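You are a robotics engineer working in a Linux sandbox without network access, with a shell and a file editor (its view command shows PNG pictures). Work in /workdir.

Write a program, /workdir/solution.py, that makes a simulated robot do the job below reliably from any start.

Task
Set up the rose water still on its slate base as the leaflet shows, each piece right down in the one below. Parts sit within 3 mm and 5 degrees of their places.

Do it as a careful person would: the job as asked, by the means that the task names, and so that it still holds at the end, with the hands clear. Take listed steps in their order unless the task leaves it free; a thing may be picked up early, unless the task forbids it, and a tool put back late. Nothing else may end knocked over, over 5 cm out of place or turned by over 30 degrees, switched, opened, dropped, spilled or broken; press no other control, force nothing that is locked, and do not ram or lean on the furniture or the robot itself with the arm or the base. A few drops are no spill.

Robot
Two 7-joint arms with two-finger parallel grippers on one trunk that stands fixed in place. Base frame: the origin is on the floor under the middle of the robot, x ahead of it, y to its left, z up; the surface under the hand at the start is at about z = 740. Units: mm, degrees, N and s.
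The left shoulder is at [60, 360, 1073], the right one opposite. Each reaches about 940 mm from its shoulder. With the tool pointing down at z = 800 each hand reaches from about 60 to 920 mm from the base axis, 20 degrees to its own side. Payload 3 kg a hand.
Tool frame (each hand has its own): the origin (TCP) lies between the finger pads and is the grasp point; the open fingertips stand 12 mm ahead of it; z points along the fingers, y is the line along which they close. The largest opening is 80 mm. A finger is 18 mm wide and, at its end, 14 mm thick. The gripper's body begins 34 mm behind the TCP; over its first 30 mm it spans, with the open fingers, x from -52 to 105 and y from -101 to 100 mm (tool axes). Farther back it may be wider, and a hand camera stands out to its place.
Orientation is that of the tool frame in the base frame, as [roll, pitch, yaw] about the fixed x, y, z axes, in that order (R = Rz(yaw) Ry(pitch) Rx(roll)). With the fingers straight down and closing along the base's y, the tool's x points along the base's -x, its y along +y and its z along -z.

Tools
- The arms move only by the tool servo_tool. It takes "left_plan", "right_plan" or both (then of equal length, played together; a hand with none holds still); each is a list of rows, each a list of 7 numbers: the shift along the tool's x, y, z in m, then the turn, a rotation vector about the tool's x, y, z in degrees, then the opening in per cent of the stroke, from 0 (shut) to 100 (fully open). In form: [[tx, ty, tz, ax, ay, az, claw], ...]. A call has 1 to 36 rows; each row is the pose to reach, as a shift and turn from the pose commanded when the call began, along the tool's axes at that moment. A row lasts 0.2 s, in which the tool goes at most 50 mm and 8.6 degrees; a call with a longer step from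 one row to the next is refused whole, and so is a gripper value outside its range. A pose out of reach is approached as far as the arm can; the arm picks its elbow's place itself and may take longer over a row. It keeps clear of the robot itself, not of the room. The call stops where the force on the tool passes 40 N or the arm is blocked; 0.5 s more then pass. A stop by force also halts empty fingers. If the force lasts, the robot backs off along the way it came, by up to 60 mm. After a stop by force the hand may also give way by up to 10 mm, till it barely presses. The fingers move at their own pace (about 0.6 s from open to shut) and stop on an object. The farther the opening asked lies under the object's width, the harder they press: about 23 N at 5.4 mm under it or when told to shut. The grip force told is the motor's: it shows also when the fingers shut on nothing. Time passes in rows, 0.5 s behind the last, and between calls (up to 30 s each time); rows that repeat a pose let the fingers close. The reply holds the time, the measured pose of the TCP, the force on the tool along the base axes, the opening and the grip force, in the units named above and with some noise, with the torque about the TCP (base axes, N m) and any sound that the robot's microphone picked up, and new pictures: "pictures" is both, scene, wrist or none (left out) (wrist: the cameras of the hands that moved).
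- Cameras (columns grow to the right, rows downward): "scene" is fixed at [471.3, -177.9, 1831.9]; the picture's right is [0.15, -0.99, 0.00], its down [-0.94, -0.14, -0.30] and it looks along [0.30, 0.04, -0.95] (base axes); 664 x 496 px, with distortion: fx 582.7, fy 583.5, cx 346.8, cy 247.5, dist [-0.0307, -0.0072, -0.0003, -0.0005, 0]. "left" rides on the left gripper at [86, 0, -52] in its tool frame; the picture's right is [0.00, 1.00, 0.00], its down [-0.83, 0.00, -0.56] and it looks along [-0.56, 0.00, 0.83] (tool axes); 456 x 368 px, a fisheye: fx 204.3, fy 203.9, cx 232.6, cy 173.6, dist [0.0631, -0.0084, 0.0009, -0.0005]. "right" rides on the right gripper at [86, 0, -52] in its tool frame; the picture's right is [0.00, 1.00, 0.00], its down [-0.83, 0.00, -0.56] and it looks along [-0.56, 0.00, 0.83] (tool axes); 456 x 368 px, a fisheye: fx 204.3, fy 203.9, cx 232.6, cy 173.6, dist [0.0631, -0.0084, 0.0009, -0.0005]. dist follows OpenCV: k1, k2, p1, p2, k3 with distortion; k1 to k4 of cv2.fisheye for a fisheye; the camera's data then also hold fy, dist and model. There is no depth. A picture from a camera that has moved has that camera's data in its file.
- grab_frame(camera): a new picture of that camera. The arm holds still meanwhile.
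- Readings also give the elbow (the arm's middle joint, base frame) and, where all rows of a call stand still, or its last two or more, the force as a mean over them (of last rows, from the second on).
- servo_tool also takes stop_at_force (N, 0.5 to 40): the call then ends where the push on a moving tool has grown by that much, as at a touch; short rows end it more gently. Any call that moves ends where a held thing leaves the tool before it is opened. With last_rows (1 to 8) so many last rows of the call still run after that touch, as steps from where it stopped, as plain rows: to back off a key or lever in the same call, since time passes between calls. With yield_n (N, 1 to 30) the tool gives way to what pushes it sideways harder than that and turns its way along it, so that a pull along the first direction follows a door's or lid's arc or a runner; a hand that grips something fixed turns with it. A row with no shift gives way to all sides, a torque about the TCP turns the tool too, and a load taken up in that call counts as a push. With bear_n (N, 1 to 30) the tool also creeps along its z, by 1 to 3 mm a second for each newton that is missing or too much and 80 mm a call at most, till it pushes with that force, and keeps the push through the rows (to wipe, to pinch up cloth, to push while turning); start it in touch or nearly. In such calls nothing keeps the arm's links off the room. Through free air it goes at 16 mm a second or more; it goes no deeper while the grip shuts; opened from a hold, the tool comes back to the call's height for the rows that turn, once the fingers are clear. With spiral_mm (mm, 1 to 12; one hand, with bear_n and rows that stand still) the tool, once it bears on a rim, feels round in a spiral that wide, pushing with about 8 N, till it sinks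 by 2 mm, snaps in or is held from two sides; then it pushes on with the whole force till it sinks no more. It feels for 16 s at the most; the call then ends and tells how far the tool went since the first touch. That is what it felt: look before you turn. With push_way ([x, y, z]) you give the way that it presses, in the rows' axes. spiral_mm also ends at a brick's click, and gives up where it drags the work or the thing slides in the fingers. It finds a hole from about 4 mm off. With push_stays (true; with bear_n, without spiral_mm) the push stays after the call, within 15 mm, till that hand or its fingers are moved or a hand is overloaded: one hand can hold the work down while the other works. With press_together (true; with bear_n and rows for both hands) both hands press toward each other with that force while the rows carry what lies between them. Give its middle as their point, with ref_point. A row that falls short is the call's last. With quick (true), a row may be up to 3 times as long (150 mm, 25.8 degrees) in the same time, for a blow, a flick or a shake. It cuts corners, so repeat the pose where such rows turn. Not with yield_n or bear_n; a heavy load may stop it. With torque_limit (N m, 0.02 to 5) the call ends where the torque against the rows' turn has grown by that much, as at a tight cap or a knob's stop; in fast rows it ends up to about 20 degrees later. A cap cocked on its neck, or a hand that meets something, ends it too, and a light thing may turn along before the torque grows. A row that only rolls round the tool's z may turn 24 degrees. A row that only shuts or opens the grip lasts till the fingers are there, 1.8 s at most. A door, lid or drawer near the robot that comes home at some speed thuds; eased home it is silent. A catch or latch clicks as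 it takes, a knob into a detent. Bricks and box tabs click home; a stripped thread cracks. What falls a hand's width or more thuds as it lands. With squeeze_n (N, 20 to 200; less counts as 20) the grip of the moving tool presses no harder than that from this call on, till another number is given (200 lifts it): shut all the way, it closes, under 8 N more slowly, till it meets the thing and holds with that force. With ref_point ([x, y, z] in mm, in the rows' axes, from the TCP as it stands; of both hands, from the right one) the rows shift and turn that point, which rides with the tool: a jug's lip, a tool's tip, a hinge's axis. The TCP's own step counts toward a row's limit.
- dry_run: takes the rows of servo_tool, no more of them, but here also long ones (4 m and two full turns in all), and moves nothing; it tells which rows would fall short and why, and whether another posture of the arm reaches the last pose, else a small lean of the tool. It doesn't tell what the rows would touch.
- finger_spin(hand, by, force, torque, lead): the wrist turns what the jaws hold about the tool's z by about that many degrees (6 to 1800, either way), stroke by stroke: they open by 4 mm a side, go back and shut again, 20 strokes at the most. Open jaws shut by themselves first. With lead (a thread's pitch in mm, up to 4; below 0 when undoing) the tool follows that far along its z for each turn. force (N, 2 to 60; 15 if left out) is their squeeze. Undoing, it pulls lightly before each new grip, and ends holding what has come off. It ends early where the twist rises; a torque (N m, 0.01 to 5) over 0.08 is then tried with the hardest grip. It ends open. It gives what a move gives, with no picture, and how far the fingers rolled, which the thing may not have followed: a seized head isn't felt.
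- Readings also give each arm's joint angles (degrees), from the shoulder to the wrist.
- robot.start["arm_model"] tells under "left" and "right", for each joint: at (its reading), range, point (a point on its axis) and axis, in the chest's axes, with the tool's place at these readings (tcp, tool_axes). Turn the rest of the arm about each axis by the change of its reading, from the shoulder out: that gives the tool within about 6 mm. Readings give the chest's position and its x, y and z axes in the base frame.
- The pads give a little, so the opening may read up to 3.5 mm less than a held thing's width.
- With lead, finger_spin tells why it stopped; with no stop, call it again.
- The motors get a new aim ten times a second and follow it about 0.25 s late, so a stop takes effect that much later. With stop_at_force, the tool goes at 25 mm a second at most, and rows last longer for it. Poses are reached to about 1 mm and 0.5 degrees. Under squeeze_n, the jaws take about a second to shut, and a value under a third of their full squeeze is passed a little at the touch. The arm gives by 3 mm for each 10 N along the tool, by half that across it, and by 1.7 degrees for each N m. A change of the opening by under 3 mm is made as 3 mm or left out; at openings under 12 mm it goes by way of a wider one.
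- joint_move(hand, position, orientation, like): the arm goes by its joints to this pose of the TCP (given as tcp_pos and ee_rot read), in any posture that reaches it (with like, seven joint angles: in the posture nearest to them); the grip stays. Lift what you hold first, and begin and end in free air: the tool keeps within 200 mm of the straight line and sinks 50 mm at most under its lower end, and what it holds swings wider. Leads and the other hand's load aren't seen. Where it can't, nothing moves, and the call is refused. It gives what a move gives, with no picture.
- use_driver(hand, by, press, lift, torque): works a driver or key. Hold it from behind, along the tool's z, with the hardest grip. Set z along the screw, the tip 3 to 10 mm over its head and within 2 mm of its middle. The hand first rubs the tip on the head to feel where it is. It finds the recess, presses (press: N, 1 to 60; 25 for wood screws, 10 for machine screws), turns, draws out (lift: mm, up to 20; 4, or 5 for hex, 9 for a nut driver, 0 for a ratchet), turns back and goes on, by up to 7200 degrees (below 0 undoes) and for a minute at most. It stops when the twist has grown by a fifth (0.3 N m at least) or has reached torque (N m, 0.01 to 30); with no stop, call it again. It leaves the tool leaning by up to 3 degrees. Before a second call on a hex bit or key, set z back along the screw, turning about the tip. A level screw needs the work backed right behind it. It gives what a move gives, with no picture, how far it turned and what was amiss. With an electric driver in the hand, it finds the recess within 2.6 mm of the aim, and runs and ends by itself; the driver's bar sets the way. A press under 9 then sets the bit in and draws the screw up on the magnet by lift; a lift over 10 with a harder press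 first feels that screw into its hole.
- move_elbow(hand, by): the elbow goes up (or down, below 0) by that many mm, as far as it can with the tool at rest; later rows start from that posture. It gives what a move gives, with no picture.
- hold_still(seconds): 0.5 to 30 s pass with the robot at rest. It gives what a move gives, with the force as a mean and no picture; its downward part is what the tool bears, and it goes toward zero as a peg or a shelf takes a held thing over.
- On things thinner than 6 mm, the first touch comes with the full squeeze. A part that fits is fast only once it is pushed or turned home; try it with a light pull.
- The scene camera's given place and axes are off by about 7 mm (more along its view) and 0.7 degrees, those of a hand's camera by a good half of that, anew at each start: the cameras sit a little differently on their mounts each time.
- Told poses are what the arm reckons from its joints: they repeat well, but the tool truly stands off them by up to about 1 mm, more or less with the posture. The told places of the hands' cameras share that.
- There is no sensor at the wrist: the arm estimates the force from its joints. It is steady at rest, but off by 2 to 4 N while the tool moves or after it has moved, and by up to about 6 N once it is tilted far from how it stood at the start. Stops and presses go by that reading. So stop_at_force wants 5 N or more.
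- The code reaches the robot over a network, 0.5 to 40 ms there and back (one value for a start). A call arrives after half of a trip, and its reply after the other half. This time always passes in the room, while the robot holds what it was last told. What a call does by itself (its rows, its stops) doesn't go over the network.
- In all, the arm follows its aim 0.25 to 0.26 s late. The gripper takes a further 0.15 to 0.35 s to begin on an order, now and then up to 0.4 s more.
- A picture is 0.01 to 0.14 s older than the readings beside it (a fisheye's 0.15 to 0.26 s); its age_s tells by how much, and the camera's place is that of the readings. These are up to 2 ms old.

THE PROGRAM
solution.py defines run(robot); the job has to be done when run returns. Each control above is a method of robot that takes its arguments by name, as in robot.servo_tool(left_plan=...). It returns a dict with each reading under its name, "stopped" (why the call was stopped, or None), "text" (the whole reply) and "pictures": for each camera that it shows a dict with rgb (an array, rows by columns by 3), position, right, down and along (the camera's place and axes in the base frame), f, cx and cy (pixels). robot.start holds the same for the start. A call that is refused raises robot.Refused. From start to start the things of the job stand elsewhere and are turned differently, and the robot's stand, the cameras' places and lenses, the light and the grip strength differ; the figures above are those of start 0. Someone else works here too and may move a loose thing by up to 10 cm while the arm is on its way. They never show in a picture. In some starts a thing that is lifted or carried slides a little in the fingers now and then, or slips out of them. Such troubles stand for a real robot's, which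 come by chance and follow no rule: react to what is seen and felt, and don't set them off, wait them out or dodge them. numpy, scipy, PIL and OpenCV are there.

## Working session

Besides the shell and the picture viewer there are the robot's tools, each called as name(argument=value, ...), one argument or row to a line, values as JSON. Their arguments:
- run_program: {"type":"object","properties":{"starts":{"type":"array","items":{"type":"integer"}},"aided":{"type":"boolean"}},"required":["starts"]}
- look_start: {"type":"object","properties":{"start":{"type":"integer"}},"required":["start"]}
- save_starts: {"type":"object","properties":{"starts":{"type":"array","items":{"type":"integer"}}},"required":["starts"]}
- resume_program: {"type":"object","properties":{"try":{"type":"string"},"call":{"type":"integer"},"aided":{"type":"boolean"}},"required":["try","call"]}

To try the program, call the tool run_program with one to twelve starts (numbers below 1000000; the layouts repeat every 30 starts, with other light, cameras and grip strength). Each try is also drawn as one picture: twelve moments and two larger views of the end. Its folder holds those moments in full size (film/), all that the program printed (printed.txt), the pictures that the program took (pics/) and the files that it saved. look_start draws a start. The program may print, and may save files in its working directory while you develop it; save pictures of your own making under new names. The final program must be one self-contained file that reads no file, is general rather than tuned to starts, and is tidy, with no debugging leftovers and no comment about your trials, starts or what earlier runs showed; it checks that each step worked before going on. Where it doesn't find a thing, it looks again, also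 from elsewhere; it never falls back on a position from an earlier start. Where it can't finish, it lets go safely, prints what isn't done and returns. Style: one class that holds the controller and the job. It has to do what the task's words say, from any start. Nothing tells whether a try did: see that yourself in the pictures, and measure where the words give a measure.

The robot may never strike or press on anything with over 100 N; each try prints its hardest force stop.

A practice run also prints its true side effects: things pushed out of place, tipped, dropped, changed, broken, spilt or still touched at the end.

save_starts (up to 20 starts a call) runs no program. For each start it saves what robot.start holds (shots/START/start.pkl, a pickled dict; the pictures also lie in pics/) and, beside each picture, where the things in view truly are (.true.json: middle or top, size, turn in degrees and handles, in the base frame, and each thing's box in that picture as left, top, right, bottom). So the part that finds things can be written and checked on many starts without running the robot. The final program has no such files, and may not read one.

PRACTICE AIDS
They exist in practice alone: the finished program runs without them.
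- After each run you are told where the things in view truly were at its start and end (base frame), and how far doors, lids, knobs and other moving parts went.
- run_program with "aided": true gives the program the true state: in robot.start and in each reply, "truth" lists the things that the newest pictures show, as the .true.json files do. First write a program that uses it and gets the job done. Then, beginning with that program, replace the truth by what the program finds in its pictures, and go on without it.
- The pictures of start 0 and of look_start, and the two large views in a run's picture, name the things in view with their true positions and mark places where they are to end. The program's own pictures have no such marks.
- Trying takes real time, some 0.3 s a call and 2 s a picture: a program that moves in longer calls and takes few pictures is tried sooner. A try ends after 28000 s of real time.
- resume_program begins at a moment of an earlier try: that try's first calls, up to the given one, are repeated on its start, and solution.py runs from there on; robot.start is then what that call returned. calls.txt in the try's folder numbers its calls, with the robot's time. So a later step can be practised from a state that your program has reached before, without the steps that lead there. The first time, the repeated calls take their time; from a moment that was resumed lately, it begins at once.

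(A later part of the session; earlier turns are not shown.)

```bash
cd /workdir; cat src/2see.py
```

```text
    # ---------------------------------------------------------------- shapes

    @staticmethod
    def build_shape(rims=(), walls=(), solid=(), boxes=(), tube=None, sheet=None, rings=(), marks=()):
        """Turns an entry of SHAPES into edge points, skin points and colour probes."""
        creases, ways, skin, flanks = [np.zeros((0, 3))], [np.zeros((0, 3))], [], [np.zeros((0, 4))]
        for r, z in rims:
            creases.append(circle(r, z, max(20, int(2.5 * r))))
            ways.append(unit(np.cross(UP, creases[-1])))
            skin += [circle(q, z, int(2 * q) + 1) for q in np.arange(r, 0, -3)]
        for wall in walls:
            points, way = along(wall, 2.5)
            flanks.append(np.c_[points, way[:, 1], -way[:, 0]])
            skin += [circle(r, z, int(2 * r) + 1) for r, z in points]
        lines = []
        for x0, x1, y0, y1, z0, z1 in boxes:
            corners = [(x0, y0), (x1, y0), (x1, y1), (x0, y1), (x0, y0)]
            lines += [[(*c, z) for c in corners] for z in (z0, z1)]
            lines += [[(*c, z0), (*c, z1)] for c in corners[:4]]
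            skin.append(box_skin((x0, x1, y0, y1, z0, z1), 3))
        if sheet:
            w, back, high = sheet[0] / 2, *sheet[1:]
            lines.append([(-w, back, high), (-w, 0, 0), (w, 0, 0), (w, back, high)])
            skin += [along([(x, 0, 0), (x, back, high)], 5)[0] for x in np.arange(-w, w + 1, 3)]
        for line in lines:
            points, way = along(line, 5)
            creases.append(points)
            ways.append(way)
        if tube:
            tube = along([(x, 0, z) for x, z in tube], 2)
            skin += [tube[0] + TUBE_RADIUS * s * axis for axis in np.eye(3) for s in (-1, 1)]
        section = np.zeros((4 * 130, 4 * 60), np.uint8)
        for outline in solid:
            cv2.fillPoly(section, [np.int32(np.round(4 * np.array(outline)))], 1)
        section = ndimage.binary_erosion(np.pad(section, ((0, 0), (4, 0)), 'edge'), np.ones((5, 5)))[:, 4:]
        probes = [(colour, weight, circle(r, z, 8)) for colour, weight, r, z in rings]
        probes += [(colour, weight, np.array([(x, y, z) for x in xs for y in ys], float))
                   for colour, weight, xs, ys, z in marks]
        skin = np.vstack(skin)
        middle = (skin.min(0) + skin.max(0)) / 2
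        return Record(creases=np.vstack(creases), ways=np.vstack(ways), flanks=np.vstack(flanks), tube=tube,
                      section=section if solid else None, boxes=np.array(boxes, float), probes=probes,
                      skin=skin, middle=middle, size=np.linalg.norm(skin - middle, axis=1).max(),
                      radius=np.hypot(skin[:, 0], skin[:, 1]).max(), height=skin[:, 2].max(),
                      round=not (len(boxes) or tube or sheet))

    def thing(self, name, p, R=np.eye(3)):
        return Record(name=name, shape=self.shapes[name], p=np.array(p, float), R=R, match=0.0, seen=0)

    def copy(self, thing):
        return self.thing(thing.name, thing.p, thing.R)

    @staticmethod
    def centre(thing):
        return thing.p + thing.R @ thing.shape.middle

    @staticmethod
    def screened(thing, points, eye):
        """Tells for each point whether the thing stands between it and the eye."""
        shape, hidden = thing.shape, np.zeros(len(points), bool)
        if shape.section is None and not len(shape.boxes):
            return hidden
        start = (points - thing.p) @ thing.R
        way = unit((eye - points) @ thing.R)
        nearest = ((shape.middle - start) * way).sum(1)
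        miss = np.linalg.norm(start + way * nearest[:, None] - shape.middle, axis=1)
        near = (miss < shape.size) & (nearest > -shape.size)
        start, way, nearest = start[near], way[near], nearest[near]
        hit = np.zeros(len(start), bool)
        for box in shape.boxes:
            ends = np.stack([box[::2] + .3 - start, box[1::2] - .3 - start]) / (way + 1e-9)
            hit |= np.maximum(ends.min(0).max(1), 0) < ends.max(0).min(1)
        if shape.section is not None:
            t = np.maximum(nearest - shape.size, 1)[:, None] + np.arange(0, 2 * shape.size, 1.0)
            q = start[:, None] + way[:, None] * t[..., None]
            r, z = np.int32(4 * np.hypot(q[..., 0], q[..., 1]) + .5), np.int32(4 * q[..., 2] + .5)
            hit |= shape.section[np.clip(z, 0, 519), np.minimum(r, 239)].any(1)
        hidden[near] = hit
        return hidden

    @staticmethod
    def contour(thing, eye):
        """Points and directions of the edges that the thing would show to the eye if it were clear."""
        shape = thing.shape
        local = (eye - thing.p) @ thing.R
        points, ways = [shape.creases], [shape.ways]
        r, z, out, up = shape.flanks.T
        cosine = (r - up * (local[2] - z) / out) / max(np.hypot(*local[:2]), 1e-6)
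        r, z, out, up, cosine = (v[np.abs(cosine) < 1] for v in (r, z, out, up, cosine))
        for side in (-1, 1):
            a = np.arctan2(local[1], local[0]) + side * np.arccos(cosine)
            points.append(np.c_[r * np.cos(a), r * np.sin(a), z])
            ways.append(unit(np.cross(np.c_[out * np.cos(a), out * np.sin(a), up], points[-1] - local)))
        if shape.tube:
            centres, tangents = shape.tube[0] - local, shape.tube[1]
            across = unit(np.cross(tangents, centres))
            normals = np.vstack([c * across + s * np.cross(unit(centres), across) for c, s, _ in circle(1, 0, 16)])
            rays = np.tile(centres, (16, 1)) + TUBE_RADIUS * normals
            outer = ((centres ** 2).sum(1) - (unit(rays) @ centres.T) ** 2).min(1) > (TUBE_RADIUS - .1) ** 2
            points.append(rays[outer] + local)
            ways.append(unit(np.cross(normals, rays))[outer])
        return np.vstack(points) @ thing.R.T + thing.p, np.vstack(ways) @ thing.R.T

    # ---------------------------------------------------------------- pictures

    def make_view(self, hand, picture, tool, gap):
        tone = cv2.GaussianBlur(picture['rgb'].astype(np.float32), (0, 0), .7)
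        gx, gy = (cv2.Sobel(tone, cv2.CV_32F, *d, scale=1 / 8) for d in ((1, 0), (0, 1)))
        scale = 4 + .06 * cv2.GaussianBlur(tone.mean(2), (0, 0), 2)
        tensor = np.dstack([(gx * gx).sum(2), (gx * gy).sum(2), (gy * gy).sum(2)]) / scale[..., None] ** 2
        u, _, vt = np.linalg.svd(np.array([picture[k] for k in ('right', 'down', 'along')], float).T)
        return Record(hand=hand, picture=picture, tool=tool, gap=gap, tone=tone, scale=scale, tensor=tensor,
                      p=np.array(picture['position'], float), R=u @ vt, mount=self.mount[hand], colours=None)

    @staticmethod
    def camera(view):
        return view.p + view.R @ view.mount[:3], view.R @ spin(view.mount[3:])

    def project(self, view, points):
        eye, axes = self.camera(view)
        q = (points - eye) @ axes
        r = np.hypot(q[..., 0], q[..., 1]) + 1e-9
        angle = np.arctan2(r, q[..., 2])
        picture, square = view.picture, angle * angle
        k = picture['dist']
        scale = angle * (1 + square * (k[0] + square * (k[1] + square * (k[2] + square * k[3])))) / r
        return np.stack([q[..., 0] * scale * picture['f'] + picture['cx'],
                         q[..., 1] * scale * picture['fy'] + picture['cy']], -1)

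    def in_sight(self, view, points, uv):
        """Tells which points lie in the picture and not behind the camera's own hand."""
        rows, columns = view.scale.shape
        u, v = uv[..., 0], uv[..., 1]
        seen = (u > 4) & (u < columns - 5) & (v > 4) & (v < rows - 5)
        seen &= np.hypot(u - view.picture['cx'], v - view.picture['cy']) < 222
        p, R = view.tool
        eye = (self.camera(view)[0] - p) @ R
        ray = (points - p) @ R - eye
        back = np.maximum(-ray[..., 0], 1e-6)
        seen &= ray[..., 2] > .38 * back
        for x in (-11, 11):
            t = (eye[0] - x) / back
            y, z = np.abs(eye[1] + ray[..., 1] * t) - view.gap / 2, eye[2] + ray[..., 2] * t
            seen &= ~((t < 1.15) & (z < 15) & (y > -2.5) & (y < 31 - 13 * ramp(z, -25, 0)))
        return seen

    def edges(self, view, thing, others):
        """The thing's visible edges: their points, places in the picture and normals there."""
        eye = self.camera(view)[0]
        points, ways = self.contour(thing, eye)
        keep = self.in_sight(view, points, self.project(view, points))
        for screen in [thing] + [o for o in others if o is not thing]:
            keep[keep] = ~self.screened(screen, points[keep], eye)
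        points, ways = points[keep], ways[keep]
        uv = self.project(view, points)
        way = unit(self.project(view, points + .2 * ways) - uv)
        return points, uv, np.c_[way[:, 1], -way[:, 0]]

    @staticmethod
    def nearest_edge(view, uv, normal, reach):
        """Offset in pixels to the likeliest edge along each normal, and a weight for it."""
        steps = np.arange(-reach - 1, reach + 1.01, .5)
        line = uv[:, None] + steps[:, None] * normal[:, None]
        side = np.c_[-normal[:, 1], normal[:, 0]][:, None]
        profile = sum(sample(view.tone, line + k * side, cv2.INTER_CUBIC) for k in (-1, 0, 1)) / 3
        slope = np.linalg.norm(profile[:, 2:] - profile[:, :-2], axis=2) / sample(view.scale, uv[:, None])
        a, b, c, steps = slope[:, :-2], slope[:, 1:-1], slope[:, 2:], steps[2:-2]
        merit = np.where((b >= a) & (b > c), b / (b + 1) * np.exp(-.5 * (steps / (.6 * reach)) ** 2), 0)
        best = np.arange(len(uv)), merit.argmax(1)
        a, b, c, found = a[best], b[best], c[best], merit[best] > 0
        offset = steps[best[1]] + .25 * (a - c) / np.minimum(a - 2 * b + c, -1e-6)
        return offset * found, b * b / (b * b + .6) * found

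    # ---------------------------------------------------------------- measuring

    def slide(self, views, thing, others, span, step, axes=np.eye(3)[:2]):
        """Shifts the thing within a span to where its edges lie best on those of the pictures."""
        line = np.arange(-span, span + 1e-6, step)
        shifts = np.stack(np.meshgrid(*[line] * len(axes)), -1).reshape(-1, len(axes)) @ axes
        merit = np.zeros(len(shifts))
        for view in views:
            points, uv, normal = (a[::2] for a in self.edges(view, thing, others))
            if len(points):
                flow = np.stack([self.project(view, points + e) - uv for e in np.eye(3)])
                xx, xy, yy = np.moveaxis(sample(view.tensor, uv + np.tensordot(shifts, flow, 1)), -1, 0)
                across = xx * normal[:, 0] ** 2 + 2 * xy * normal.prod(1) + yy * normal[:, 1] ** 2
                slope = np.sqrt(np.maximum(across - 2 * (xx + yy - across), 0))
                merit += (slope / (slope + 1)).sum(1)
        merit *= 1 - .1 * (shifts ** 2).sum(1) / span ** 2
        if merit.any():
            thing.p = thing.p + shifts[merit.argmax()]

    def fit(self, views, things, others, slack=STANDING, reaches=(3, 3, 2, 2), frame=None, mount=None,
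            mount_slack=MOUNT):
        """Fits poses to the pictures' edges, and with them a camera's mount if one is given.

        The slack counts along the axes of frame and about its origin, else about each thing's own.
        Leaves in thing.match the share of its edges that were found, in thing.seen their number.
        """
        spread = np.r_[np.tile(slack, len(things)), () if mount is None else mount_slack]
        stiffness = 10 / np.maximum(spread, 1e-4) ** 2
        total = np.zeros(len(spread))
        for reach in reaches:
            rows, offsets, weights = [], [], []
            for i, thing in enumerate(things):
                pivot, axes = frame or (thing.p, np.eye(3))
                thing.seen, found = 0, 0.0
                for view in views:
                    points, uv, normal = self.edges(view, thing, others)
                    if len(points) < 4:
                        continue
                    offset, weight = self.nearest_edge(view, uv, normal, reach)
                    flow = np.stack([((self.project(view, points + .01 * e) - uv) * normal).sum(1) / .01
                                     for e in np.eye(3)], 1)
                    row = np.zeros((len(points), len(spread)))
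                    row[:, 6 * i:6 * i + 6] = np.c_[flow @ axes, np.radians(np.cross(points - pivot, flow)) @ axes]
                    if view.mount is mount:
                        eye, lens = self.camera(view)
                        row[:, -6:] = -np.c_[flow @ lens, np.radians(np.cross(points - eye, flow)) @ lens]
                    rows.append(row)
                    offsets.append(offset)
                    weights.append(weight)
                    thing.seen += len(points)
                    found += (weight / (1 + offset ** 4)).sum()
                thing.match = found / max(thing.seen, 20)
            if not rows:
                return
            rows, offsets, weights = np.vstack(rows), np.concatenate(offsets), np.concatenate(weights)
            change = np.zeros(len(spread))
            for _ in range(5):
                w = weights / (1 + ((offsets - rows @ change) / (.3 * reach)) ** 2)
                change = np.linalg.solve(rows.T @ (rows * w[:, None]) + np.diag(stiffness),
                                         rows.T @ (w * offsets) - stiffness * total)
            total += change
            for i, thing in enumerate(things):
                pivot, axes = frame or (thing.p, np.eye(3))
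                rotation = spin(axes @ change[6 * i + 3:6 * i + 6])
                thing.p = pivot + rotation @ (thing.p - pivot) + axes @ change[6 * i:6 * i + 3]
                thing.R = rotation @ thing.R
            if mount is not None:
                mount += change[-6:]

    def settle(self, views, thing, others, span):
        """Measures a thing that rests at a known height, from a rough place."""
        self.slide(views, thing, others, span, span / 12)
        slack = TURNED if not thing.shape.round else STANDING if is_upright(thing) else LYING
        self.fit(views, [thing], others, slack, (4, 3, 2, 2))

    def best_pose(self, views, trials, others, span, axes=np.eye(3)[:2]):
        """Measures a thing that may be anyhow, from several guesses."""
        for trial in trials:
            self.slide(views, trial, others, span, min(2, span / 6), axes)
            self.fit(views, [trial], others, LOOSE, (5, 4, 3, 2, 2))
        return max(trials, key=lambda t: t.match)

    def pipe_pose(self, views, guess, others):
        """Measures the pipe in its own plane, widely around the guess."""
        middle, trials = self.centre(guess), []
        for tilt in (0, 6, -6, 12, -12, 20, -20):
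            R = guess.R @ turn('y', tilt)
            trials.append(self.thing('pipe', middle - R @ guess.shape.middle, R))
        return self.best_pose(views, trials, others, 36, guess.R.T[::2])

    def best_views(self, views, thing, count=3):
        """The nearest views that have the thing in sight."""
        points = thing.shape.skin[::40] @ thing.R.T + thing.p
        sight = [self.in_sight(v, points, self.project(v, points)).mean() for v in views]
        cost = [np.linalg.norm(v.p - self.centre(thing)) / (s + .01) for v, s in zip(views, sight)]
        return [views[i] for i in np.argsort(cost)[:count] if sight[i] > .3]

    # ---------------------------------------------------------------- finding

    def colour_maps(self, view):
        """How well each pixel suits each colour class, with the table's wood as the reference."""
        if view.colours is None:
            log = np.log(view.tone + 6)
            traits = np.dstack([log[..., 0] - log[..., 1], log[..., 1] - log[..., 2], log.mean(2)])
            x, y = np.meshgrid(np.arange(540, 900, 10.), np.arange(-560, 700, 10.))
            table = np.c_[x.ravel(), y.ravel(), np.full(x.size, TABLE)]
            uv = self.project(view, table)
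            wood = sample(traits, uv[self.in_sight(view, table, uv)][None])[0]
            wood = wood[wood[:, 2] > np.percentile(wood[:, 2], 35)]
            warm, yellow, light = np.moveaxis(traits - np.median(wood, 0), -1, 0)
            grey = ramp(warm + yellow + .2 * np.minimum(light, 0), -.07, -.2) * ramp(warm, .2, .1)
            view.colours = dict(
                copper=ramp(warm, .15, .3), red=ramp(warm - yellow, .5, 1.0), grey=grey,
                brass=ramp(yellow - warm, .08, .25) * ramp(yellow, .05, .2),
                white=grey * ramp(light, -.5, -.1), slate=grey * ramp(light, -.2, -.45),
                dark=ramp(light, -.9, -1.4) * ramp(warm, .3, .15), shade=ramp(light, -.4, -1.0))
        return view.colours

    def colour_layers(self, views):
        """A function that gives a colour's mean over the views on the grid at a height."""
        layers = {}
        cells = np.stack(np.meshgrid(*map(np.arange, GRID_SIZE), indexing='ij'), -1) * GRID_STEP + GRID_ORIGIN

        def layer(colour, z):
            level = int(round((z - TABLE) / 8))
            if level not in layers:
                points = np.dstack([cells, np.full(GRID_SIZE, TABLE + 8 * level)])
                sums, total = {}, .05
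                for view in views:
                    uv = self.project(view, points)
                    near = ramp(np.linalg.norm(points - view.p, axis=-1), 700, 350)
                    weight = np.float32(self.in_sight(view, points, uv) * near)
                    total = total + weight
                    for name, image in self.colour_maps(view).items():
                        sums[name] = sums.get(name, 0) + weight * sample(image, uv)
                layers[level] = {name: np.pad(value / total, 60) for name, value in sums.items()}
            return layers[level][colour]
        return layer

    def candidates(self, layer, name, stances, count):
        """The likeliest poses of a thing by colour. A stance is a height and an orientation."""
        probes = self.shapes[name].probes
        merits = np.zeros((len(stances), *GRID_SIZE), np.float32)
        for merit, (z, R) in zip(merits, stances):
            for colour, weight, points in probes:
                for x, y, height in points @ R.T:
                    i, j = 60 + int(round(x / GRID_STEP)), 60 + int(round(y / GRID_STEP))
                    merit += weight / len(points) * layer(colour, z + height)[i:i + GRID_SIZE[0], j:j + GRID_SIZE[1]]
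        best = merits.max(0) / sum(weight for _, weight, _ in probes if weight > 0)
        peaks = np.argwhere((best == ndimage.maximum_filter(best, 15)) & (best > .1))
        things = []
        for i, j in sorted(peaks, key=lambda cell: -best[tuple(cell)])[:count]:
            z, R = stances[merits[:, i, j].argmax()]
            things.append(self.thing(name, (*(GRID_ORIGIN + GRID_STEP * np.array([i, j])), z), R))
            things[-1].colour = best[i, j]
        return things

    def find_table_end(self, layer):
        """The y at which the table's wood gives way to the wall on the right."""
        grey = layer('grey', TABLE)[60 + 15:60 + 85, 60:60 + GRID_SIZE[1]].mean(0)
        y = GRID_ORIGIN[1] + GRID_STEP * np.arange(GRID_SIZE[1])
        return max(y[(grey > .6) & (y < -480)], default=y[0])

    def stances(self, name):
        """Heights and orientations in which a thing may stand on the table."""
        if name == 'leaflet':
            return [(TABLE, turn('z', a)) for a in range(-130, -50, 3)]
        if name in ('slate', 'pipe'):
            return [(TABLE + PIPE_IN_REST * (name == 'pipe'), turn('z', a)) for a in range(0, 360, 5)]
        return [(TABLE + z, np.eye(3)) for z in ((0, COOLER_IN_BLOCK) if name == 'coil cooler' else (0,))]

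    def is_free(self, thing, others):
        """Tells whether a thing can stand there, given the others."""
        middle = self.centre(thing)
        if middle[0] < TABLE_FRONT or middle[1] < self.table_end + 20:
            return False
        if thing.name in PARTS and (middle[0] > 1010 or middle[1] > 620):
            return False
        for other in others:
            x, y, _ = (middle - other.p) @ other.R
            if other.name == 'leaflet':
                taken = abs(x) < 225 and y > -10
            elif len(other.shape.boxes):
                x0, x1, y0, y1 = other.shape.boxes[0, :4] + (-10, 10, -10, 10)
                taken = x0 < x < x1 and y0 < y < y1 and thing.p[2] < TABLE + 5
            else:
                taken = (other.shape.round and (other.name not in RINGS or thing.p[2] < TABLE + 5)
                         and np.linalg.norm(middle - self.centre(other)) < other.shape.radius + 25)
            if taken:
                return False
        return True

    def trust(self, thing, views):
        """A factor under 1 for a find that one view alone shows, or that a closer look did not bear out."""
        misses = sum(miss.name == thing.name and np.linalg.norm(self.centre(miss) - self.centre(thing)) < 30
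                     for miss in self.misses)
        return .85 ** misses * (1 if len(views) > 1 else .6)

    def search(self, views, layer, name, others, stances=None, keep=1):
        """The best few places of a thing, by colour and then by outline."""
        found = [c for c in self.candidates(layer, name, stances or self.stances(name), 60)
                 if self.is_free(c, others)][:5]
        for i, thing in enumerate(found):
            near, trials = self.best_views(views, thing), [thing]
            if name == 'cooler block':
                trials = [self.thing(name, thing.p, turn('z', a)) for a in range(0, 90, 15)]
            elif name == 'coil cooler' and not stances:
                trials = [self.thing(name, (*thing.p[:2], z), R) for z, R in self.stances(name)]
            for trial in trials:
                self.settle(near, trial, others, 9)
            found[i] = max(trials, key=lambda t: t.match)
            found[i].colour = thing.colour
            found[i].match *= self.trust(found[i], near)
        return sorted(found, key=lambda t: -t.match * t.colour)[:keep]


    def laid(self, name, middle, R, heights=None):
        """The part so turned, with its middle over a point, let down on the table or on a height map."""
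        part = self.thing(name, np.r_[middle[:2], 0] - R @ self.shapes[name].middle, R)
        points = part.shape.skin @ R.T + part.p
        part.p[2] += ((TABLE if heights is None else heights[self.map_cells(points)]) - points[:, 2]).max()
        return part

    def search_fallen(self, views, layer, name, others):
        """The best pose of a round part that may have fallen anyhow, or None."""
        ways = [np.eye(3)] + [turn('z', yaw) @ turn('y', tilt) for tilt in RESTING_TILTS[name]
                              for yaw in np.arange(0, 360, 12 / np.sin(np.radians(tilt)))]
        stances = [(self.laid(name, UP, R).p[2] + lift, R) for R in ways[::2] for lift in (0, 16)]
        heights = self.height_map([t for t in others if t.name in ('slate', 'cooler block', *RINGS)])
        places, found = [], []
        for guess in self.candidates(layer, name, stances, 60):
            middle = self.centre(guess)
            if (len(places) < 3 and middle[0] < 930 and self.is_free(guess, others)
                    and all(np.linalg.norm(middle - place) > 50 for place in places)):
                places.append(middle)
                near, trials = self.best_views(views, guess), [self.laid(name, middle, R, heights) for R in ways]
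                for trial in trials:
                    self.slide(near, trial, others, 20, 2.5)
                    self.fit(near, [trial], others, LYING, (5, 3))
                found.append(self.best_pose(near, sorted(trials, key=lambda t: -t.match)[:8], others, 6))
                found[-1].match *= self.trust(found[-1], near)
                if found[-1].match > SURE_MATCH + .08:
                    break
        return max(found, key=lambda t: t.match, default=None)
```

```bash
cd /workdir; cat src/3plan.py
```

```text
    # ---------------------------------------------------------------- planning

    def posture(self, hand, p, R):
        """The arm with its elbow up, for rows of tool poses: its joints' places and its leeway."""
        shoulder, z = self.shoulder[hand], R[..., 2]
        flange = p - HAND_LENGTH * z
        out = unit((flange - shoulder) * (1, 1, 0))
        left = np.cross(UP, out)
        back = unit(np.cross(left, z))
        wrist = flange + WRIST_OFFSET * back
        length = np.linalg.norm(wrist - shoulder, axis=-1)
        bend = np.arccos(np.clip((FOREARM ** 2 + length ** 2 - UPPER_ARM ** 2) / (2 * FOREARM * length), -1, 1))
        dip = np.arcsin((shoulder[2] - wrist[..., 2]) / length) + bend
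        forearm = np.cos(dip)[..., None] * out - np.sin(dip)[..., None] * UP
        pitch = np.degrees(np.arctan2(-z[..., 2], (z * out).sum(-1)) - dip) - 12
        roll = np.degrees(np.arctan2(-(R[..., 0] * left).sum(-1), (R[..., 0] * back).sum(-1)))
        middle = -45 * HANDS[hand]
        roll = (roll - middle + 180) % 360 - 180
        sideways = np.abs(np.degrees(np.arcsin((z * left).sum(-1))))
        spare = UPPER_ARM + FOREARM - length
        return Record(wrist=wrist, left=left, forearm=forearm, spare=spare, sideways=sideways,
                      yaw=roll + middle + np.degrees(np.arctan2(out[..., 1], out[..., 0])),
                      fine=(spare > 4) & (pitch > -22) & (np.abs(roll) < 154 - sideways)
                      & (sideways < 17 + .35 * np.maximum(pitch - 20, 0)))

    def body_points(self, hand, p, R, gap, load=None):
        """Points on the underside of hand, load, wrist and forearm for rows of tool poses."""
        fingers = [box_skin((-10, 10, *sorted((s * gap / 2, s * (gap / 2 + thick))), z0, z1), 7)
                   for s in (-1, 1) for thick, z0, z1 in ((15, -8, 12), (27, -34, -14))]
        local = np.vstack([self.hand_skin] + fingers + ([] if load is None else [load]))
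        arm = self.posture(hand, p, R)
        balls = [arm.wrist + side * arm.left - back * arm.forearm
                 for side, back in ((0, 0), (40, 0), (80, 0), (70, 70), (50, 140), (10, 200), (0, 270))]
        return np.concatenate([p[:, None] + local @ R.transpose(0, 2, 1)]
                              + [ball[:, None] + self.ball_skin for ball in balls], 1)

    def height_map(self, things):
        heights = np.full(MAP_SIZE, TABLE, np.float32)
        for thing in things:
            points = thing.shape.skin @ thing.R.T + thing.p
            np.maximum.at(heights, self.map_cells(points), points[:, 2])
        heights[:, :max(0, int((self.table_end - 10 - MAP_ORIGIN[1]) / MAP_STEP))] = 2000
        return heights

    @staticmethod
    def map_cells(points):
        return tuple(np.clip(np.int32((points[..., k] - MAP_ORIGIN[k]) / MAP_STEP + .5), 0, MAP_SIZE[k] - 1)
                     for k in (0, 1))

    @staticmethod
    def widened(heights, margin):
        size = 2 * int(margin / MAP_STEP) + 1
        return cv2.dilate(heights, cv2.getStructuringElement(cv2.MORPH_ELLIPSE, (size, size)))

    def grown(self, heights, margin):
        heights = self.widened(heights, margin)
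        return heights + np.where(heights > TABLE + 30, margin, 1)

    def grasps(self, name):
        """Tool poses in the part's frame that hold it, each with its lean from the part's axis and a cost."""
        if name == 'pipe':
            axes = [spin(roll * PIPE_SLOPE) @ tool_axes(yaw, lean) for yaw in (0, 180)
                    for lean in range(-32, 33, 8) for roll in range(-30, 31, 6)]
        else:
            axes = [tool_axes(0, lean) for lean in sorted(range(-96, 97, 6), key=abs)]
        grasps = []
        for R in axes:
            for rank, height in enumerate(GRIPS[name].heights):
                p = np.array([-2.0 * (name == 'pipe'), 0, height + max(0, 12 * abs(R[2, 2]) + 9 * abs(R[2, 0]) - 12)])
                skin = (self.shapes[name].skin - p) @ R
                if not any(((skin > np.array(box[::2]) - 1) & (skin < np.array(box[1::2]) + 1)).all(1).any()
                           for box in HAND_BOXES):
                    grasps.append(Record(p=p, R=R, lean=tilt_of(-R), cost=2 * rank))
        return grasps

    def holds(self, hand, part, grasps, maps):
        """Tool poses that hold the part where it is, by grasp and by turn about its axis, with costs."""
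        turns = [part.R @ turn('z', a) for a in (range(0, 360, 12) if part.shape.round else (0,))]
        p = np.array([[part.p + t @ g.p for t in turns] for g in grasps])
        R = np.array([[t @ g.R for t in turns] for g in grasps])
        low, high = self.posture(hand, p, R), self.posture(hand, p + 60 * UP, R)
        cost = 3 * ramp(np.minimum(low.spare, high.spare), 25, 0) ** 2 + (low.sideways / 14) ** 2
        cost += (tilt_of(-R) / 20) ** 2 + .3 * ramp(np.abs(low.yaw + 45 * HANDS[hand]), 60, 160)
        fine = low.fine & high.fine & (tilt_of(-R) < STEEPEST)
        cost[~fine] = np.inf
        if fine.any():
            points = self.body_points(hand, p[fine], R[fine], GRIPS[part.name].width + FINGER_PLAY)
            cells = self.map_cells(points)
            for heights, penalty in maps:
                cost[fine] += np.where((points[..., 2] < heights[cells]).any(1), penalty, 0)
        return p, R, cost, low.yaw

    def obstacle_maps(self, part, things):
        """Height maps with growing margins around all but what the part stands in, each with a penalty."""
        others = [t for t in things if t.name != part.name]
        below = [t for t in others if t.name in ('slate', 'pipe rest', 'cooler block') + tuple(RINGS) + tuple(PARTS)
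                 and np.linalg.norm((t.p - part.p)[:2]) < (75 if part.name == 'pipe' else 10)]
        heights = self.height_map([t for t in others if not any(t is b for b in below)])
        return [(self.grown(heights, margin), penalty)
                for margin, penalty in ((2, np.inf), (4, 20), (8, 5), (14, 2), (22, .7))]

    def plan_transfer(self, part, target, things, check_route=True):
        """The cheapest way for one hand to take the part and put it at the target, or None."""
        grasps, options = [g for g in self.part_grasps[part.name] if g.lean < USUAL_LEAN or has_fallen(part)], []
        maps = [self.obstacle_maps(t, things) for t in (part, target)]
        for hand in HANDS:
            (p0, R0, cost0, yaw0), (p1, R1, cost1, yaw1) = (
                self.holds(hand, t, grasps, m) for t, m in zip((part, target), maps))
            for k, grasp in enumerate(grasps):
                swing = np.abs(yaw0[k][:, None] - yaw1[k])
                cost = grasp.cost + cost0[k][:, None] + cost1[k] + swing / 200
                if not has_fallen(part):
                    cost += (grasp.lean / 14) ** 2 * ramp(swing, 60, 150)
                i, j = np.unravel_index(cost.argmin(), cost.shape)
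                if np.isfinite(cost[i, j]):
                    options.append(Record(hand=hand, cost=cost[i, j], part=part, target=None,
                                          take=(p0[k, i], R0[k, i]), put=(p1[k, j], R1[k, j])))
        others = [t for t in things if t.name != part.name]
        for option in sorted(options, key=lambda o: o.cost)[:12]:
            load = self.load_points(part, option.take)
            if not check_route or self.route(option.hand, option.take, option.put, others,
                                             GRIPS[part.name].width, load):
                return option
        return None

    @staticmethod
    def load_points(part, tool):
        return (part.shape.skin[::7] @ part.R.T + part.p - tool[0]) @ tool[1]

    def blend(self, hand, start, goal):
        """Poses from start to goal, turning the way round that the wrist can go."""
        (p0, R0), (p1, R1) = start, goal
        swing = self.posture(hand, p1, R1).yaw - self.posture(hand, p0, R0).yaw
        swing += np.degrees(Rotation.from_matrix(R1 @ (turn('z', swing) @ R0).T).as_rotvec()[2])
        rest = Rotation.from_matrix((turn('z', swing) @ R0).T @ R1).as_rotvec(degrees=True)
        count = int(max(np.linalg.norm((p1 - p0)[:2]) / 14, (abs(swing) + np.linalg.norm(rest)) / 4)) + 1
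        return [(p0 + t * (p1 - p0), turn('z', t * swing) @ R0 @ spin(t * rest))
                for t in np.linspace(0, 1, count + 1)]

    def route(self, hand, start, goal, things, gap, load=None):
        """Poses from above start to above goal that clear all obstacles, or None."""
        heights = self.widened(self.height_map(things), 18) + CARRY_CLEARANCE
        if load is None:
            heights = np.maximum(heights, TABLE + EMPTY_HEIGHT)

        def drawn_in(pose, radius):
            p, R = pose
            way = (p - self.shoulder[hand]) * (1, 1, 0)
            if load is None:
                R = tool_axes(self.posture(hand, p, R).yaw)
            return p - unit(way) * max(0, np.linalg.norm(way) - radius), R

        for radius in (None, 740, 680, 620):
            stops = [start] + ([drawn_in(start, radius), drawn_in(goal, radius)] if radius else []) + [goal]
            poses = [pose for a, b in zip(stops, stops[1:]) for pose in self.blend(hand, a, b)]
            p, R = (np.array(v) for v in zip(*poses))
            for _ in range(2):
                points = self.body_points(hand, p, R, gap, load)
                need = p[:, 2] + (heights[self.map_cells(points)] - points[..., 2]).max(1)
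                need[[0, -1]] = np.maximum(need[[0, -1]], (start[0][2], goal[0][2]))
                need = ndimage.maximum_filter1d(need, 5)
                need = np.minimum(np.maximum.accumulate(need), np.maximum.accumulate(need[::-1])[::-1])
                p[:, 2] = (need - 20 * np.abs(np.subtract.outer(*[np.arange(len(p))] * 2))).max(1)
            moved = np.linalg.norm((p - start[0])[:, :2], axis=1) > 20
            moved |= np.array([angle_between(r, start[1]) > 10 for r in R])
            moved[-1] = True
            if p[:, 2].max() < 1250 and self.posture(hand, p, R).fine[moved].all():
                return list(zip(p, R))
        return None

    def seat_pose(self, name, things):
        """The part as it is to sit in the piece below it."""
        seat = things[PARTS[name].seat]
        if name != 'pipe':
            return self.thing(name, seat.p + seat.R[:, 2] * PARTS[name].rise)
        high, low = (things[n].p + things[n].R[:, 2] * self.shapes[n].height for n in seats_of(name))
        way = low - high
        return self.thing(name, (*(high + low)[:2] / 2, low[2] - PARTS[name].depth),
                          turn('z', np.degrees(np.arctan2(way[1], way[0]))))

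    def built_up_to(self, name, things):
        """The things as they will stand when it is this part's turn."""
        things = dict(things)
        for earlier in list(PARTS)[:list(PARTS).index(name)]:
            things[earlier] = self.seat_pose(earlier, things)
        return things

    def free_spots(self, part, things):
        """Places on the table where the part could stand for a while, the roomiest near it first."""
        heights = self.height_map([t for t in things if t.name != part.name])
        room = cv2.distanceTransform(np.uint8(heights <= TABLE), cv2.DIST_L2, 5) * MAP_STEP - part.shape.radius
        spots = np.array([(x, y, TABLE) for x in range(580, 841, 20) for y in range(-440, 521, 20)])
        room = room[self.map_cells(spots)]
        cost = np.linalg.norm(spots - part.p, axis=1) / 300 + 2 * ramp(room, 90, 20)
        chosen = []
        for k in np.argsort(cost):
            if room[k] > 22 and all(np.linalg.norm(spots[k] - other) > 65 for other in chosen):
                chosen.append(spots[k])
        return chosen

    def plan_relay(self, part, later, avoid=()):
        """A transfer to a free spot from which the part can go to its seat when things stand as later."""
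        now, target, best = list(self.things.values()), self.seat_pose(part.name, later), None
        later = list(later.values())
        spots = [spot for spot in self.free_spots(part, now + later)
                 if all(np.linalg.norm((spot - p)[:2]) > 170 for p in avoid)]
        for spot in spots[:24]:
            stand = self.thing(part.name, spot)
            second = self.plan_transfer(stand, target, later)
            first = second and self.plan_transfer(part, stand, now)
            if first:
                first.target = stand
                first.cost += second.cost + np.linalg.norm(spot - part.p) / 200 + RELAY_COST
                best = first if best is None or first.cost < best.cost else best
        return best

    def plan_turn(self, part):
        """A transfer that lays a fallen part so that a hand can set it upright from there."""
        things, plans = list(self.things.values()), []
        for spot in self.free_spots(part, things)[:12]:
            for shoulder in self.shoulder.values():
                R = turn('z', bearing(shoulder - spot)) @ turn('y', tilt_of(part.R))
                laid = self.laid(part.name, spot, R)
                second = self.plan_transfer(laid, self.thing(part.name, spot), things)
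                first = second and self.plan_transfer(part, laid, things)
                if first:
                    first.target = laid
                    first.cost += second.cost + np.linalg.norm(spot - part.p) / 200 + RELAY_COST
                    plans.append(first)
        return cheapest(plans)

    def plan_part(self, name):
        """The next transfer for a part: to its seat, or to a better place to take it from."""
        part, later = self.things[name], self.built_up_to(name, self.things)
        if has_fallen(part):
            return self.plan_relay(part, later) or self.plan_turn(part)
        direct = self.plan_transfer(part, self.seat_pose(name, later), list(later.values()))
        if name == 'pipe' or (direct and direct.cost < 2 * RELAY_COST):
            return direct
        return cheapest([direct, self.plan_relay(part, later)])

    def plan_clearing(self, name):
        """A transfer that takes a later part out of this one's way."""
        part, target, plans = self.things[name], self.seat_pose(name, self.things), []
        for other in (self.things[n] for n in self.remaining() if n not in (name, 'pipe')):
            if min(np.linalg.norm((other.p - t.p)[:2]) for t in (part, target)) < 190:
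                freed = self.plan_transfer(part, target, [t for t in self.things.values() if t is not other])
                plan = freed and self.plan_relay(other, self.built_up_to(other.name, self.things), (part.p, target.p))
                if plan:
                    plan.cost += freed.cost
                    plans.append(plan)
        return cheapest(plans)

    def plan_next(self, name):
        """The transfer that best brings on the part whose turn it is."""
        plan = self.plan_part(name)
        if plan and (plan.cost < 3 * RELAY_COST or has_fallen(plan.part)):
            return plan
        return cheapest([plan, self.plan_clearing(name)])

    def effort(self, things):
        """How awkward the whole job is with the things standing so."""
        total = 0
        for name in PARTS:
            later = self.built_up_to(name, things)
            target, others = self.seat_pose(name, later), list(later.values())
            cost = getattr(self.plan_transfer(things[name], target, others, False), 'cost', 100)
            if cost > 2 * RELAY_COST and name != 'pipe':
                cost = min(cost, 2 * RELAY_COST + getattr(self.plan_transfer(target, target, others, False),
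                                                          'cost', 100))
            total += cost
        return total

    def with_slate(self, p, R):
        things = dict(self.things, slate=self.thing('slate', p, R))
        things.update({name: self.thing(name, p + R @ offset) for name, offset in RINGS.items()})
        return things

    def plan_slate_shift(self):
        """A small shift of the slate by its large ring, if the job is out of easy reach without one."""
        slate, ring = self.things['slate'], self.things['large ring']
        limit = self.effort(self.things) - 2 * RELAY_COST
        if limit < 20:
            return None
        others = [t for t in self.things.values() if t.name != 'slate' and t.name not in RINGS]
        heights, best = self.grown(self.height_map(others), 8), None
        for way in range(120, 241, 20):
            for angle in (0, -18, 18):
                for length in (40, 25):
                    shift = turn('z', way)[:, 0] * length
                    sweep = np.vstack([slate.p + t * shift + slate.shape.skin[::3] @ (turn('z', t * angle) @ slate.R).T
                                       for t in (.3, .6, 1)])
                    if (heights[self.map_cells(sweep)] < TABLE + 5).all():
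                        things = self.with_slate(slate.p + shift, turn('z', angle) @ slate.R)
                        plan = self.plan_slide(ring, things['large ring'], angle, others)
                        cost = plan.cost + self.effort(things) + abs(angle) / 6 if plan else np.inf
                        if cost < limit:
                            best, limit = plan, cost
                            best.target = things['slate']
                        break
        return best

    def plan_slide(self, ring, target, angle, others):
        """A hold on the ring that can follow it over the table to the target."""
        grasps, options = [g for g in self.part_grasps[ring.name] if g.lean < USUAL_LEAN], []
        ends = ring, self.thing(ring.name, target.p, turn('z', angle) @ ring.R)
        maps = self.obstacle_maps(ring, others)
        for hand in HANDS:
            (p0, R0, cost0, yaw0), (p1, R1, cost1, yaw1) = (self.holds(hand, t, grasps, maps) for t in ends)
            cost = cost0 + cost1 + np.where(abs(yaw1 - yaw0) > 90, np.inf, 0)
            k = np.unravel_index(cost.argmin(), cost.shape)
            options.append(Record(hand=hand, cost=cost[k], take=(p0[k], R0[k]), put=(p1[k], R1[k])))
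        return cheapest(options)
```

```bash
cd /workdir; cat src/4move.py src/9run.py
```

```text
    # ---------------------------------------------------------------- moving

    def pose(self, hand):
        return np.array(self.reading[hand + '_tcp_pos'], float), turn('xyz', self.reading[hand + '_ee_rot'])

    def gap(self, hand):
        return self.reading[hand + '_finger_gap']

    def scenery(self):
        return [t for t in self.things.values() if not (self.held and t is self.held.part)]

    def hold(self, hand, part):
        """Ties the part to the tool as both stand now."""
        p, R = self.pose(hand)
        self.held = Record(hand=hand, part=part, p=(part.p - p) @ R, R=R.T @ part.R, gap=self.gap(hand))

    def servo(self, hand, poses, **options):
        """Plays one row for each pose. Returns whether they all ran."""
        while poses:
            p0, R0 = self.pose(hand)
            turns = [Rotation.from_matrix(R0.T @ R).as_rotvec(degrees=True) for _, R in poses[:35]]
            count = next((k for k, t in enumerate(turns) if np.linalg.norm(t) > 150), len(turns))
            rows = [[*map(float, (p - p0) @ R0 / 1000), *map(float, t), self.opening[hand] / .8]
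                    for (p, _), t in zip(poses[:count], turns)]
            self.reading = self.robot.servo_tool(**{hand + '_plan': rows + rows[-1:]}, **options)
            stopped, held, poses = self.reading['stopped'], self.held, poses[count:]
            if held and held.hand == hand:
                p, R = self.pose(hand)
                held.part.p, held.part.R = p + R @ held.p, R @ held.R
                if 'left the tool' in str(stopped) or self.gap(hand) < held.gap - max(4, .3 * held.gap):
                    self.held = None
                    raise Setback(f'the {held.part.name} slipped out of the fingers')
            if stopped:
                return False
        return True

    @staticmethod
    def spaced(poses, step):
        """Rows along the poses, at most a step apart."""
        p, R = (np.array(v) for v in zip(*poses))
        turns = Rotation.from_matrix(R)
        effort = np.maximum(np.linalg.norm(np.diff(p, axis=0), axis=1) / step,
                            np.degrees((turns[:-1].inv() * turns[1:]).magnitude()) / min(7, step / 2))
        marks = np.r_[0, np.cumsum(effort + 1e-6)]
        stops = np.linspace(0, marks[-1], int(marks[-1]) + 2)[1:]
        return list(zip(np.c_[tuple(np.interp(stops, marks, axis) for axis in p.T)],
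                        Slerp(marks, turns)(stops).as_matrix()))

    def shift(self, hand, by, step, **options):
        """Moves the tool in a straight line without turning it. Returns whether it got there."""
        p, R = self.pose(hand)
        return self.servo(hand, self.spaced([(p, R), (p + by, R)], step), **options)

    def travel(self, hand, goal):
        """Goes to the goal, or to the lowest clear place above it. Returns False if there is no way."""
        start, carrying = self.pose(hand), self.held and self.held.hand == hand
        load = self.load_points(self.held.part, start) if carrying else None
        gap = self.gap(hand) if carrying else max(self.gap(hand), self.opening[hand])
        poses = self.route(hand, start, goal, self.scenery(), gap, load)
        if poses is None:
            return False
        step = 20 if carrying else 40
        rows = self.spaced([start, poses[0]], step)
        rows = rows + rows[-1:] if poses[0][0][2] > start[0][2] + 2 else []
        if not self.servo(hand, rows + self.spaced(poses if rows else [start] + poses[1:], step)):
            raise Setback(f'the {hand} arm met something on its way')
        arrived = np.linalg.norm(self.pose(hand)[0] - poses[-1][0]) < 6
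        if arrived and not carrying:
            self.straighten(hand)
        return arrived

    def straighten(self, hand):
        """Brings the elbow back over the arm's line where it has wandered; the tool stays in place."""
        joints, (p, R) = self.reading[hand + '_joint angles'], self.pose(hand)
        if abs(joints[2]) > 15 + self.posture(hand, p, R).sideways:
            way = p - HAND_LENGTH * R[:, 2] - self.shoulder[hand]
            like = [np.degrees(np.arctan2(way[1], way[0])), joints[1], 0, joints[3], 0, *joints[5:]]
            try:
                self.reading = self.robot.joint_move(hand=hand, position=p.tolist(), like=list(map(float, like)),
                                                     orientation=self.reading[hand + '_ee_rot'])
            except self.robot.Refused:
                self.reading = self.robot.move_elbow(hand=hand, by=60)

    def go(self, hand, goal):
        if not self.travel(hand, goal):
            raise Setback(f'the {hand} hand found no way')

    def set_jaws(self, hand, opening, **options):
        self.opening[hand] = min(opening, 80.0)
        self.servo(hand, [self.pose(hand)], **options)

    def facing(self, hand, p, yaw=0.0):
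        """An upright tool pose at p, with the yaw counted from the arm's direction."""
        way = np.array(p) - self.shoulder[hand]
        return np.array(p, float), tool_axes(np.degrees(np.arctan2(way[1], way[0])) + yaw)

    def park(self, hand):
        goal = self.facing(hand, PARK[hand])
        p, R = self.pose(hand)
        if np.linalg.norm(p - goal[0]) > 10 and not self.travel(hand, goal):
            p, R = self.pose(hand)
            top = p + UP * max(0, 1050 - p[2]) + (self.shoulder[hand] - p) * (.1, .1, 0)
            upright = tool_axes(self.posture(hand, p, R).yaw)
            self.servo(hand, self.spaced([(p, R), (top, R), (top, upright)], 10), stop_at_force=15)
            self.go(hand, goal)

    def use(self, hand):
        """Clears the other arm out of the way."""
        self.park(OTHER_HAND[hand])

    def look(self, hand):
        picture = self.robot.grab_frame(camera=hand)['pictures'][hand]
        return self.make_view(hand, picture, self.pose(hand), self.gap(hand))

def run(robot):
    StillBuilder(robot).run()
```

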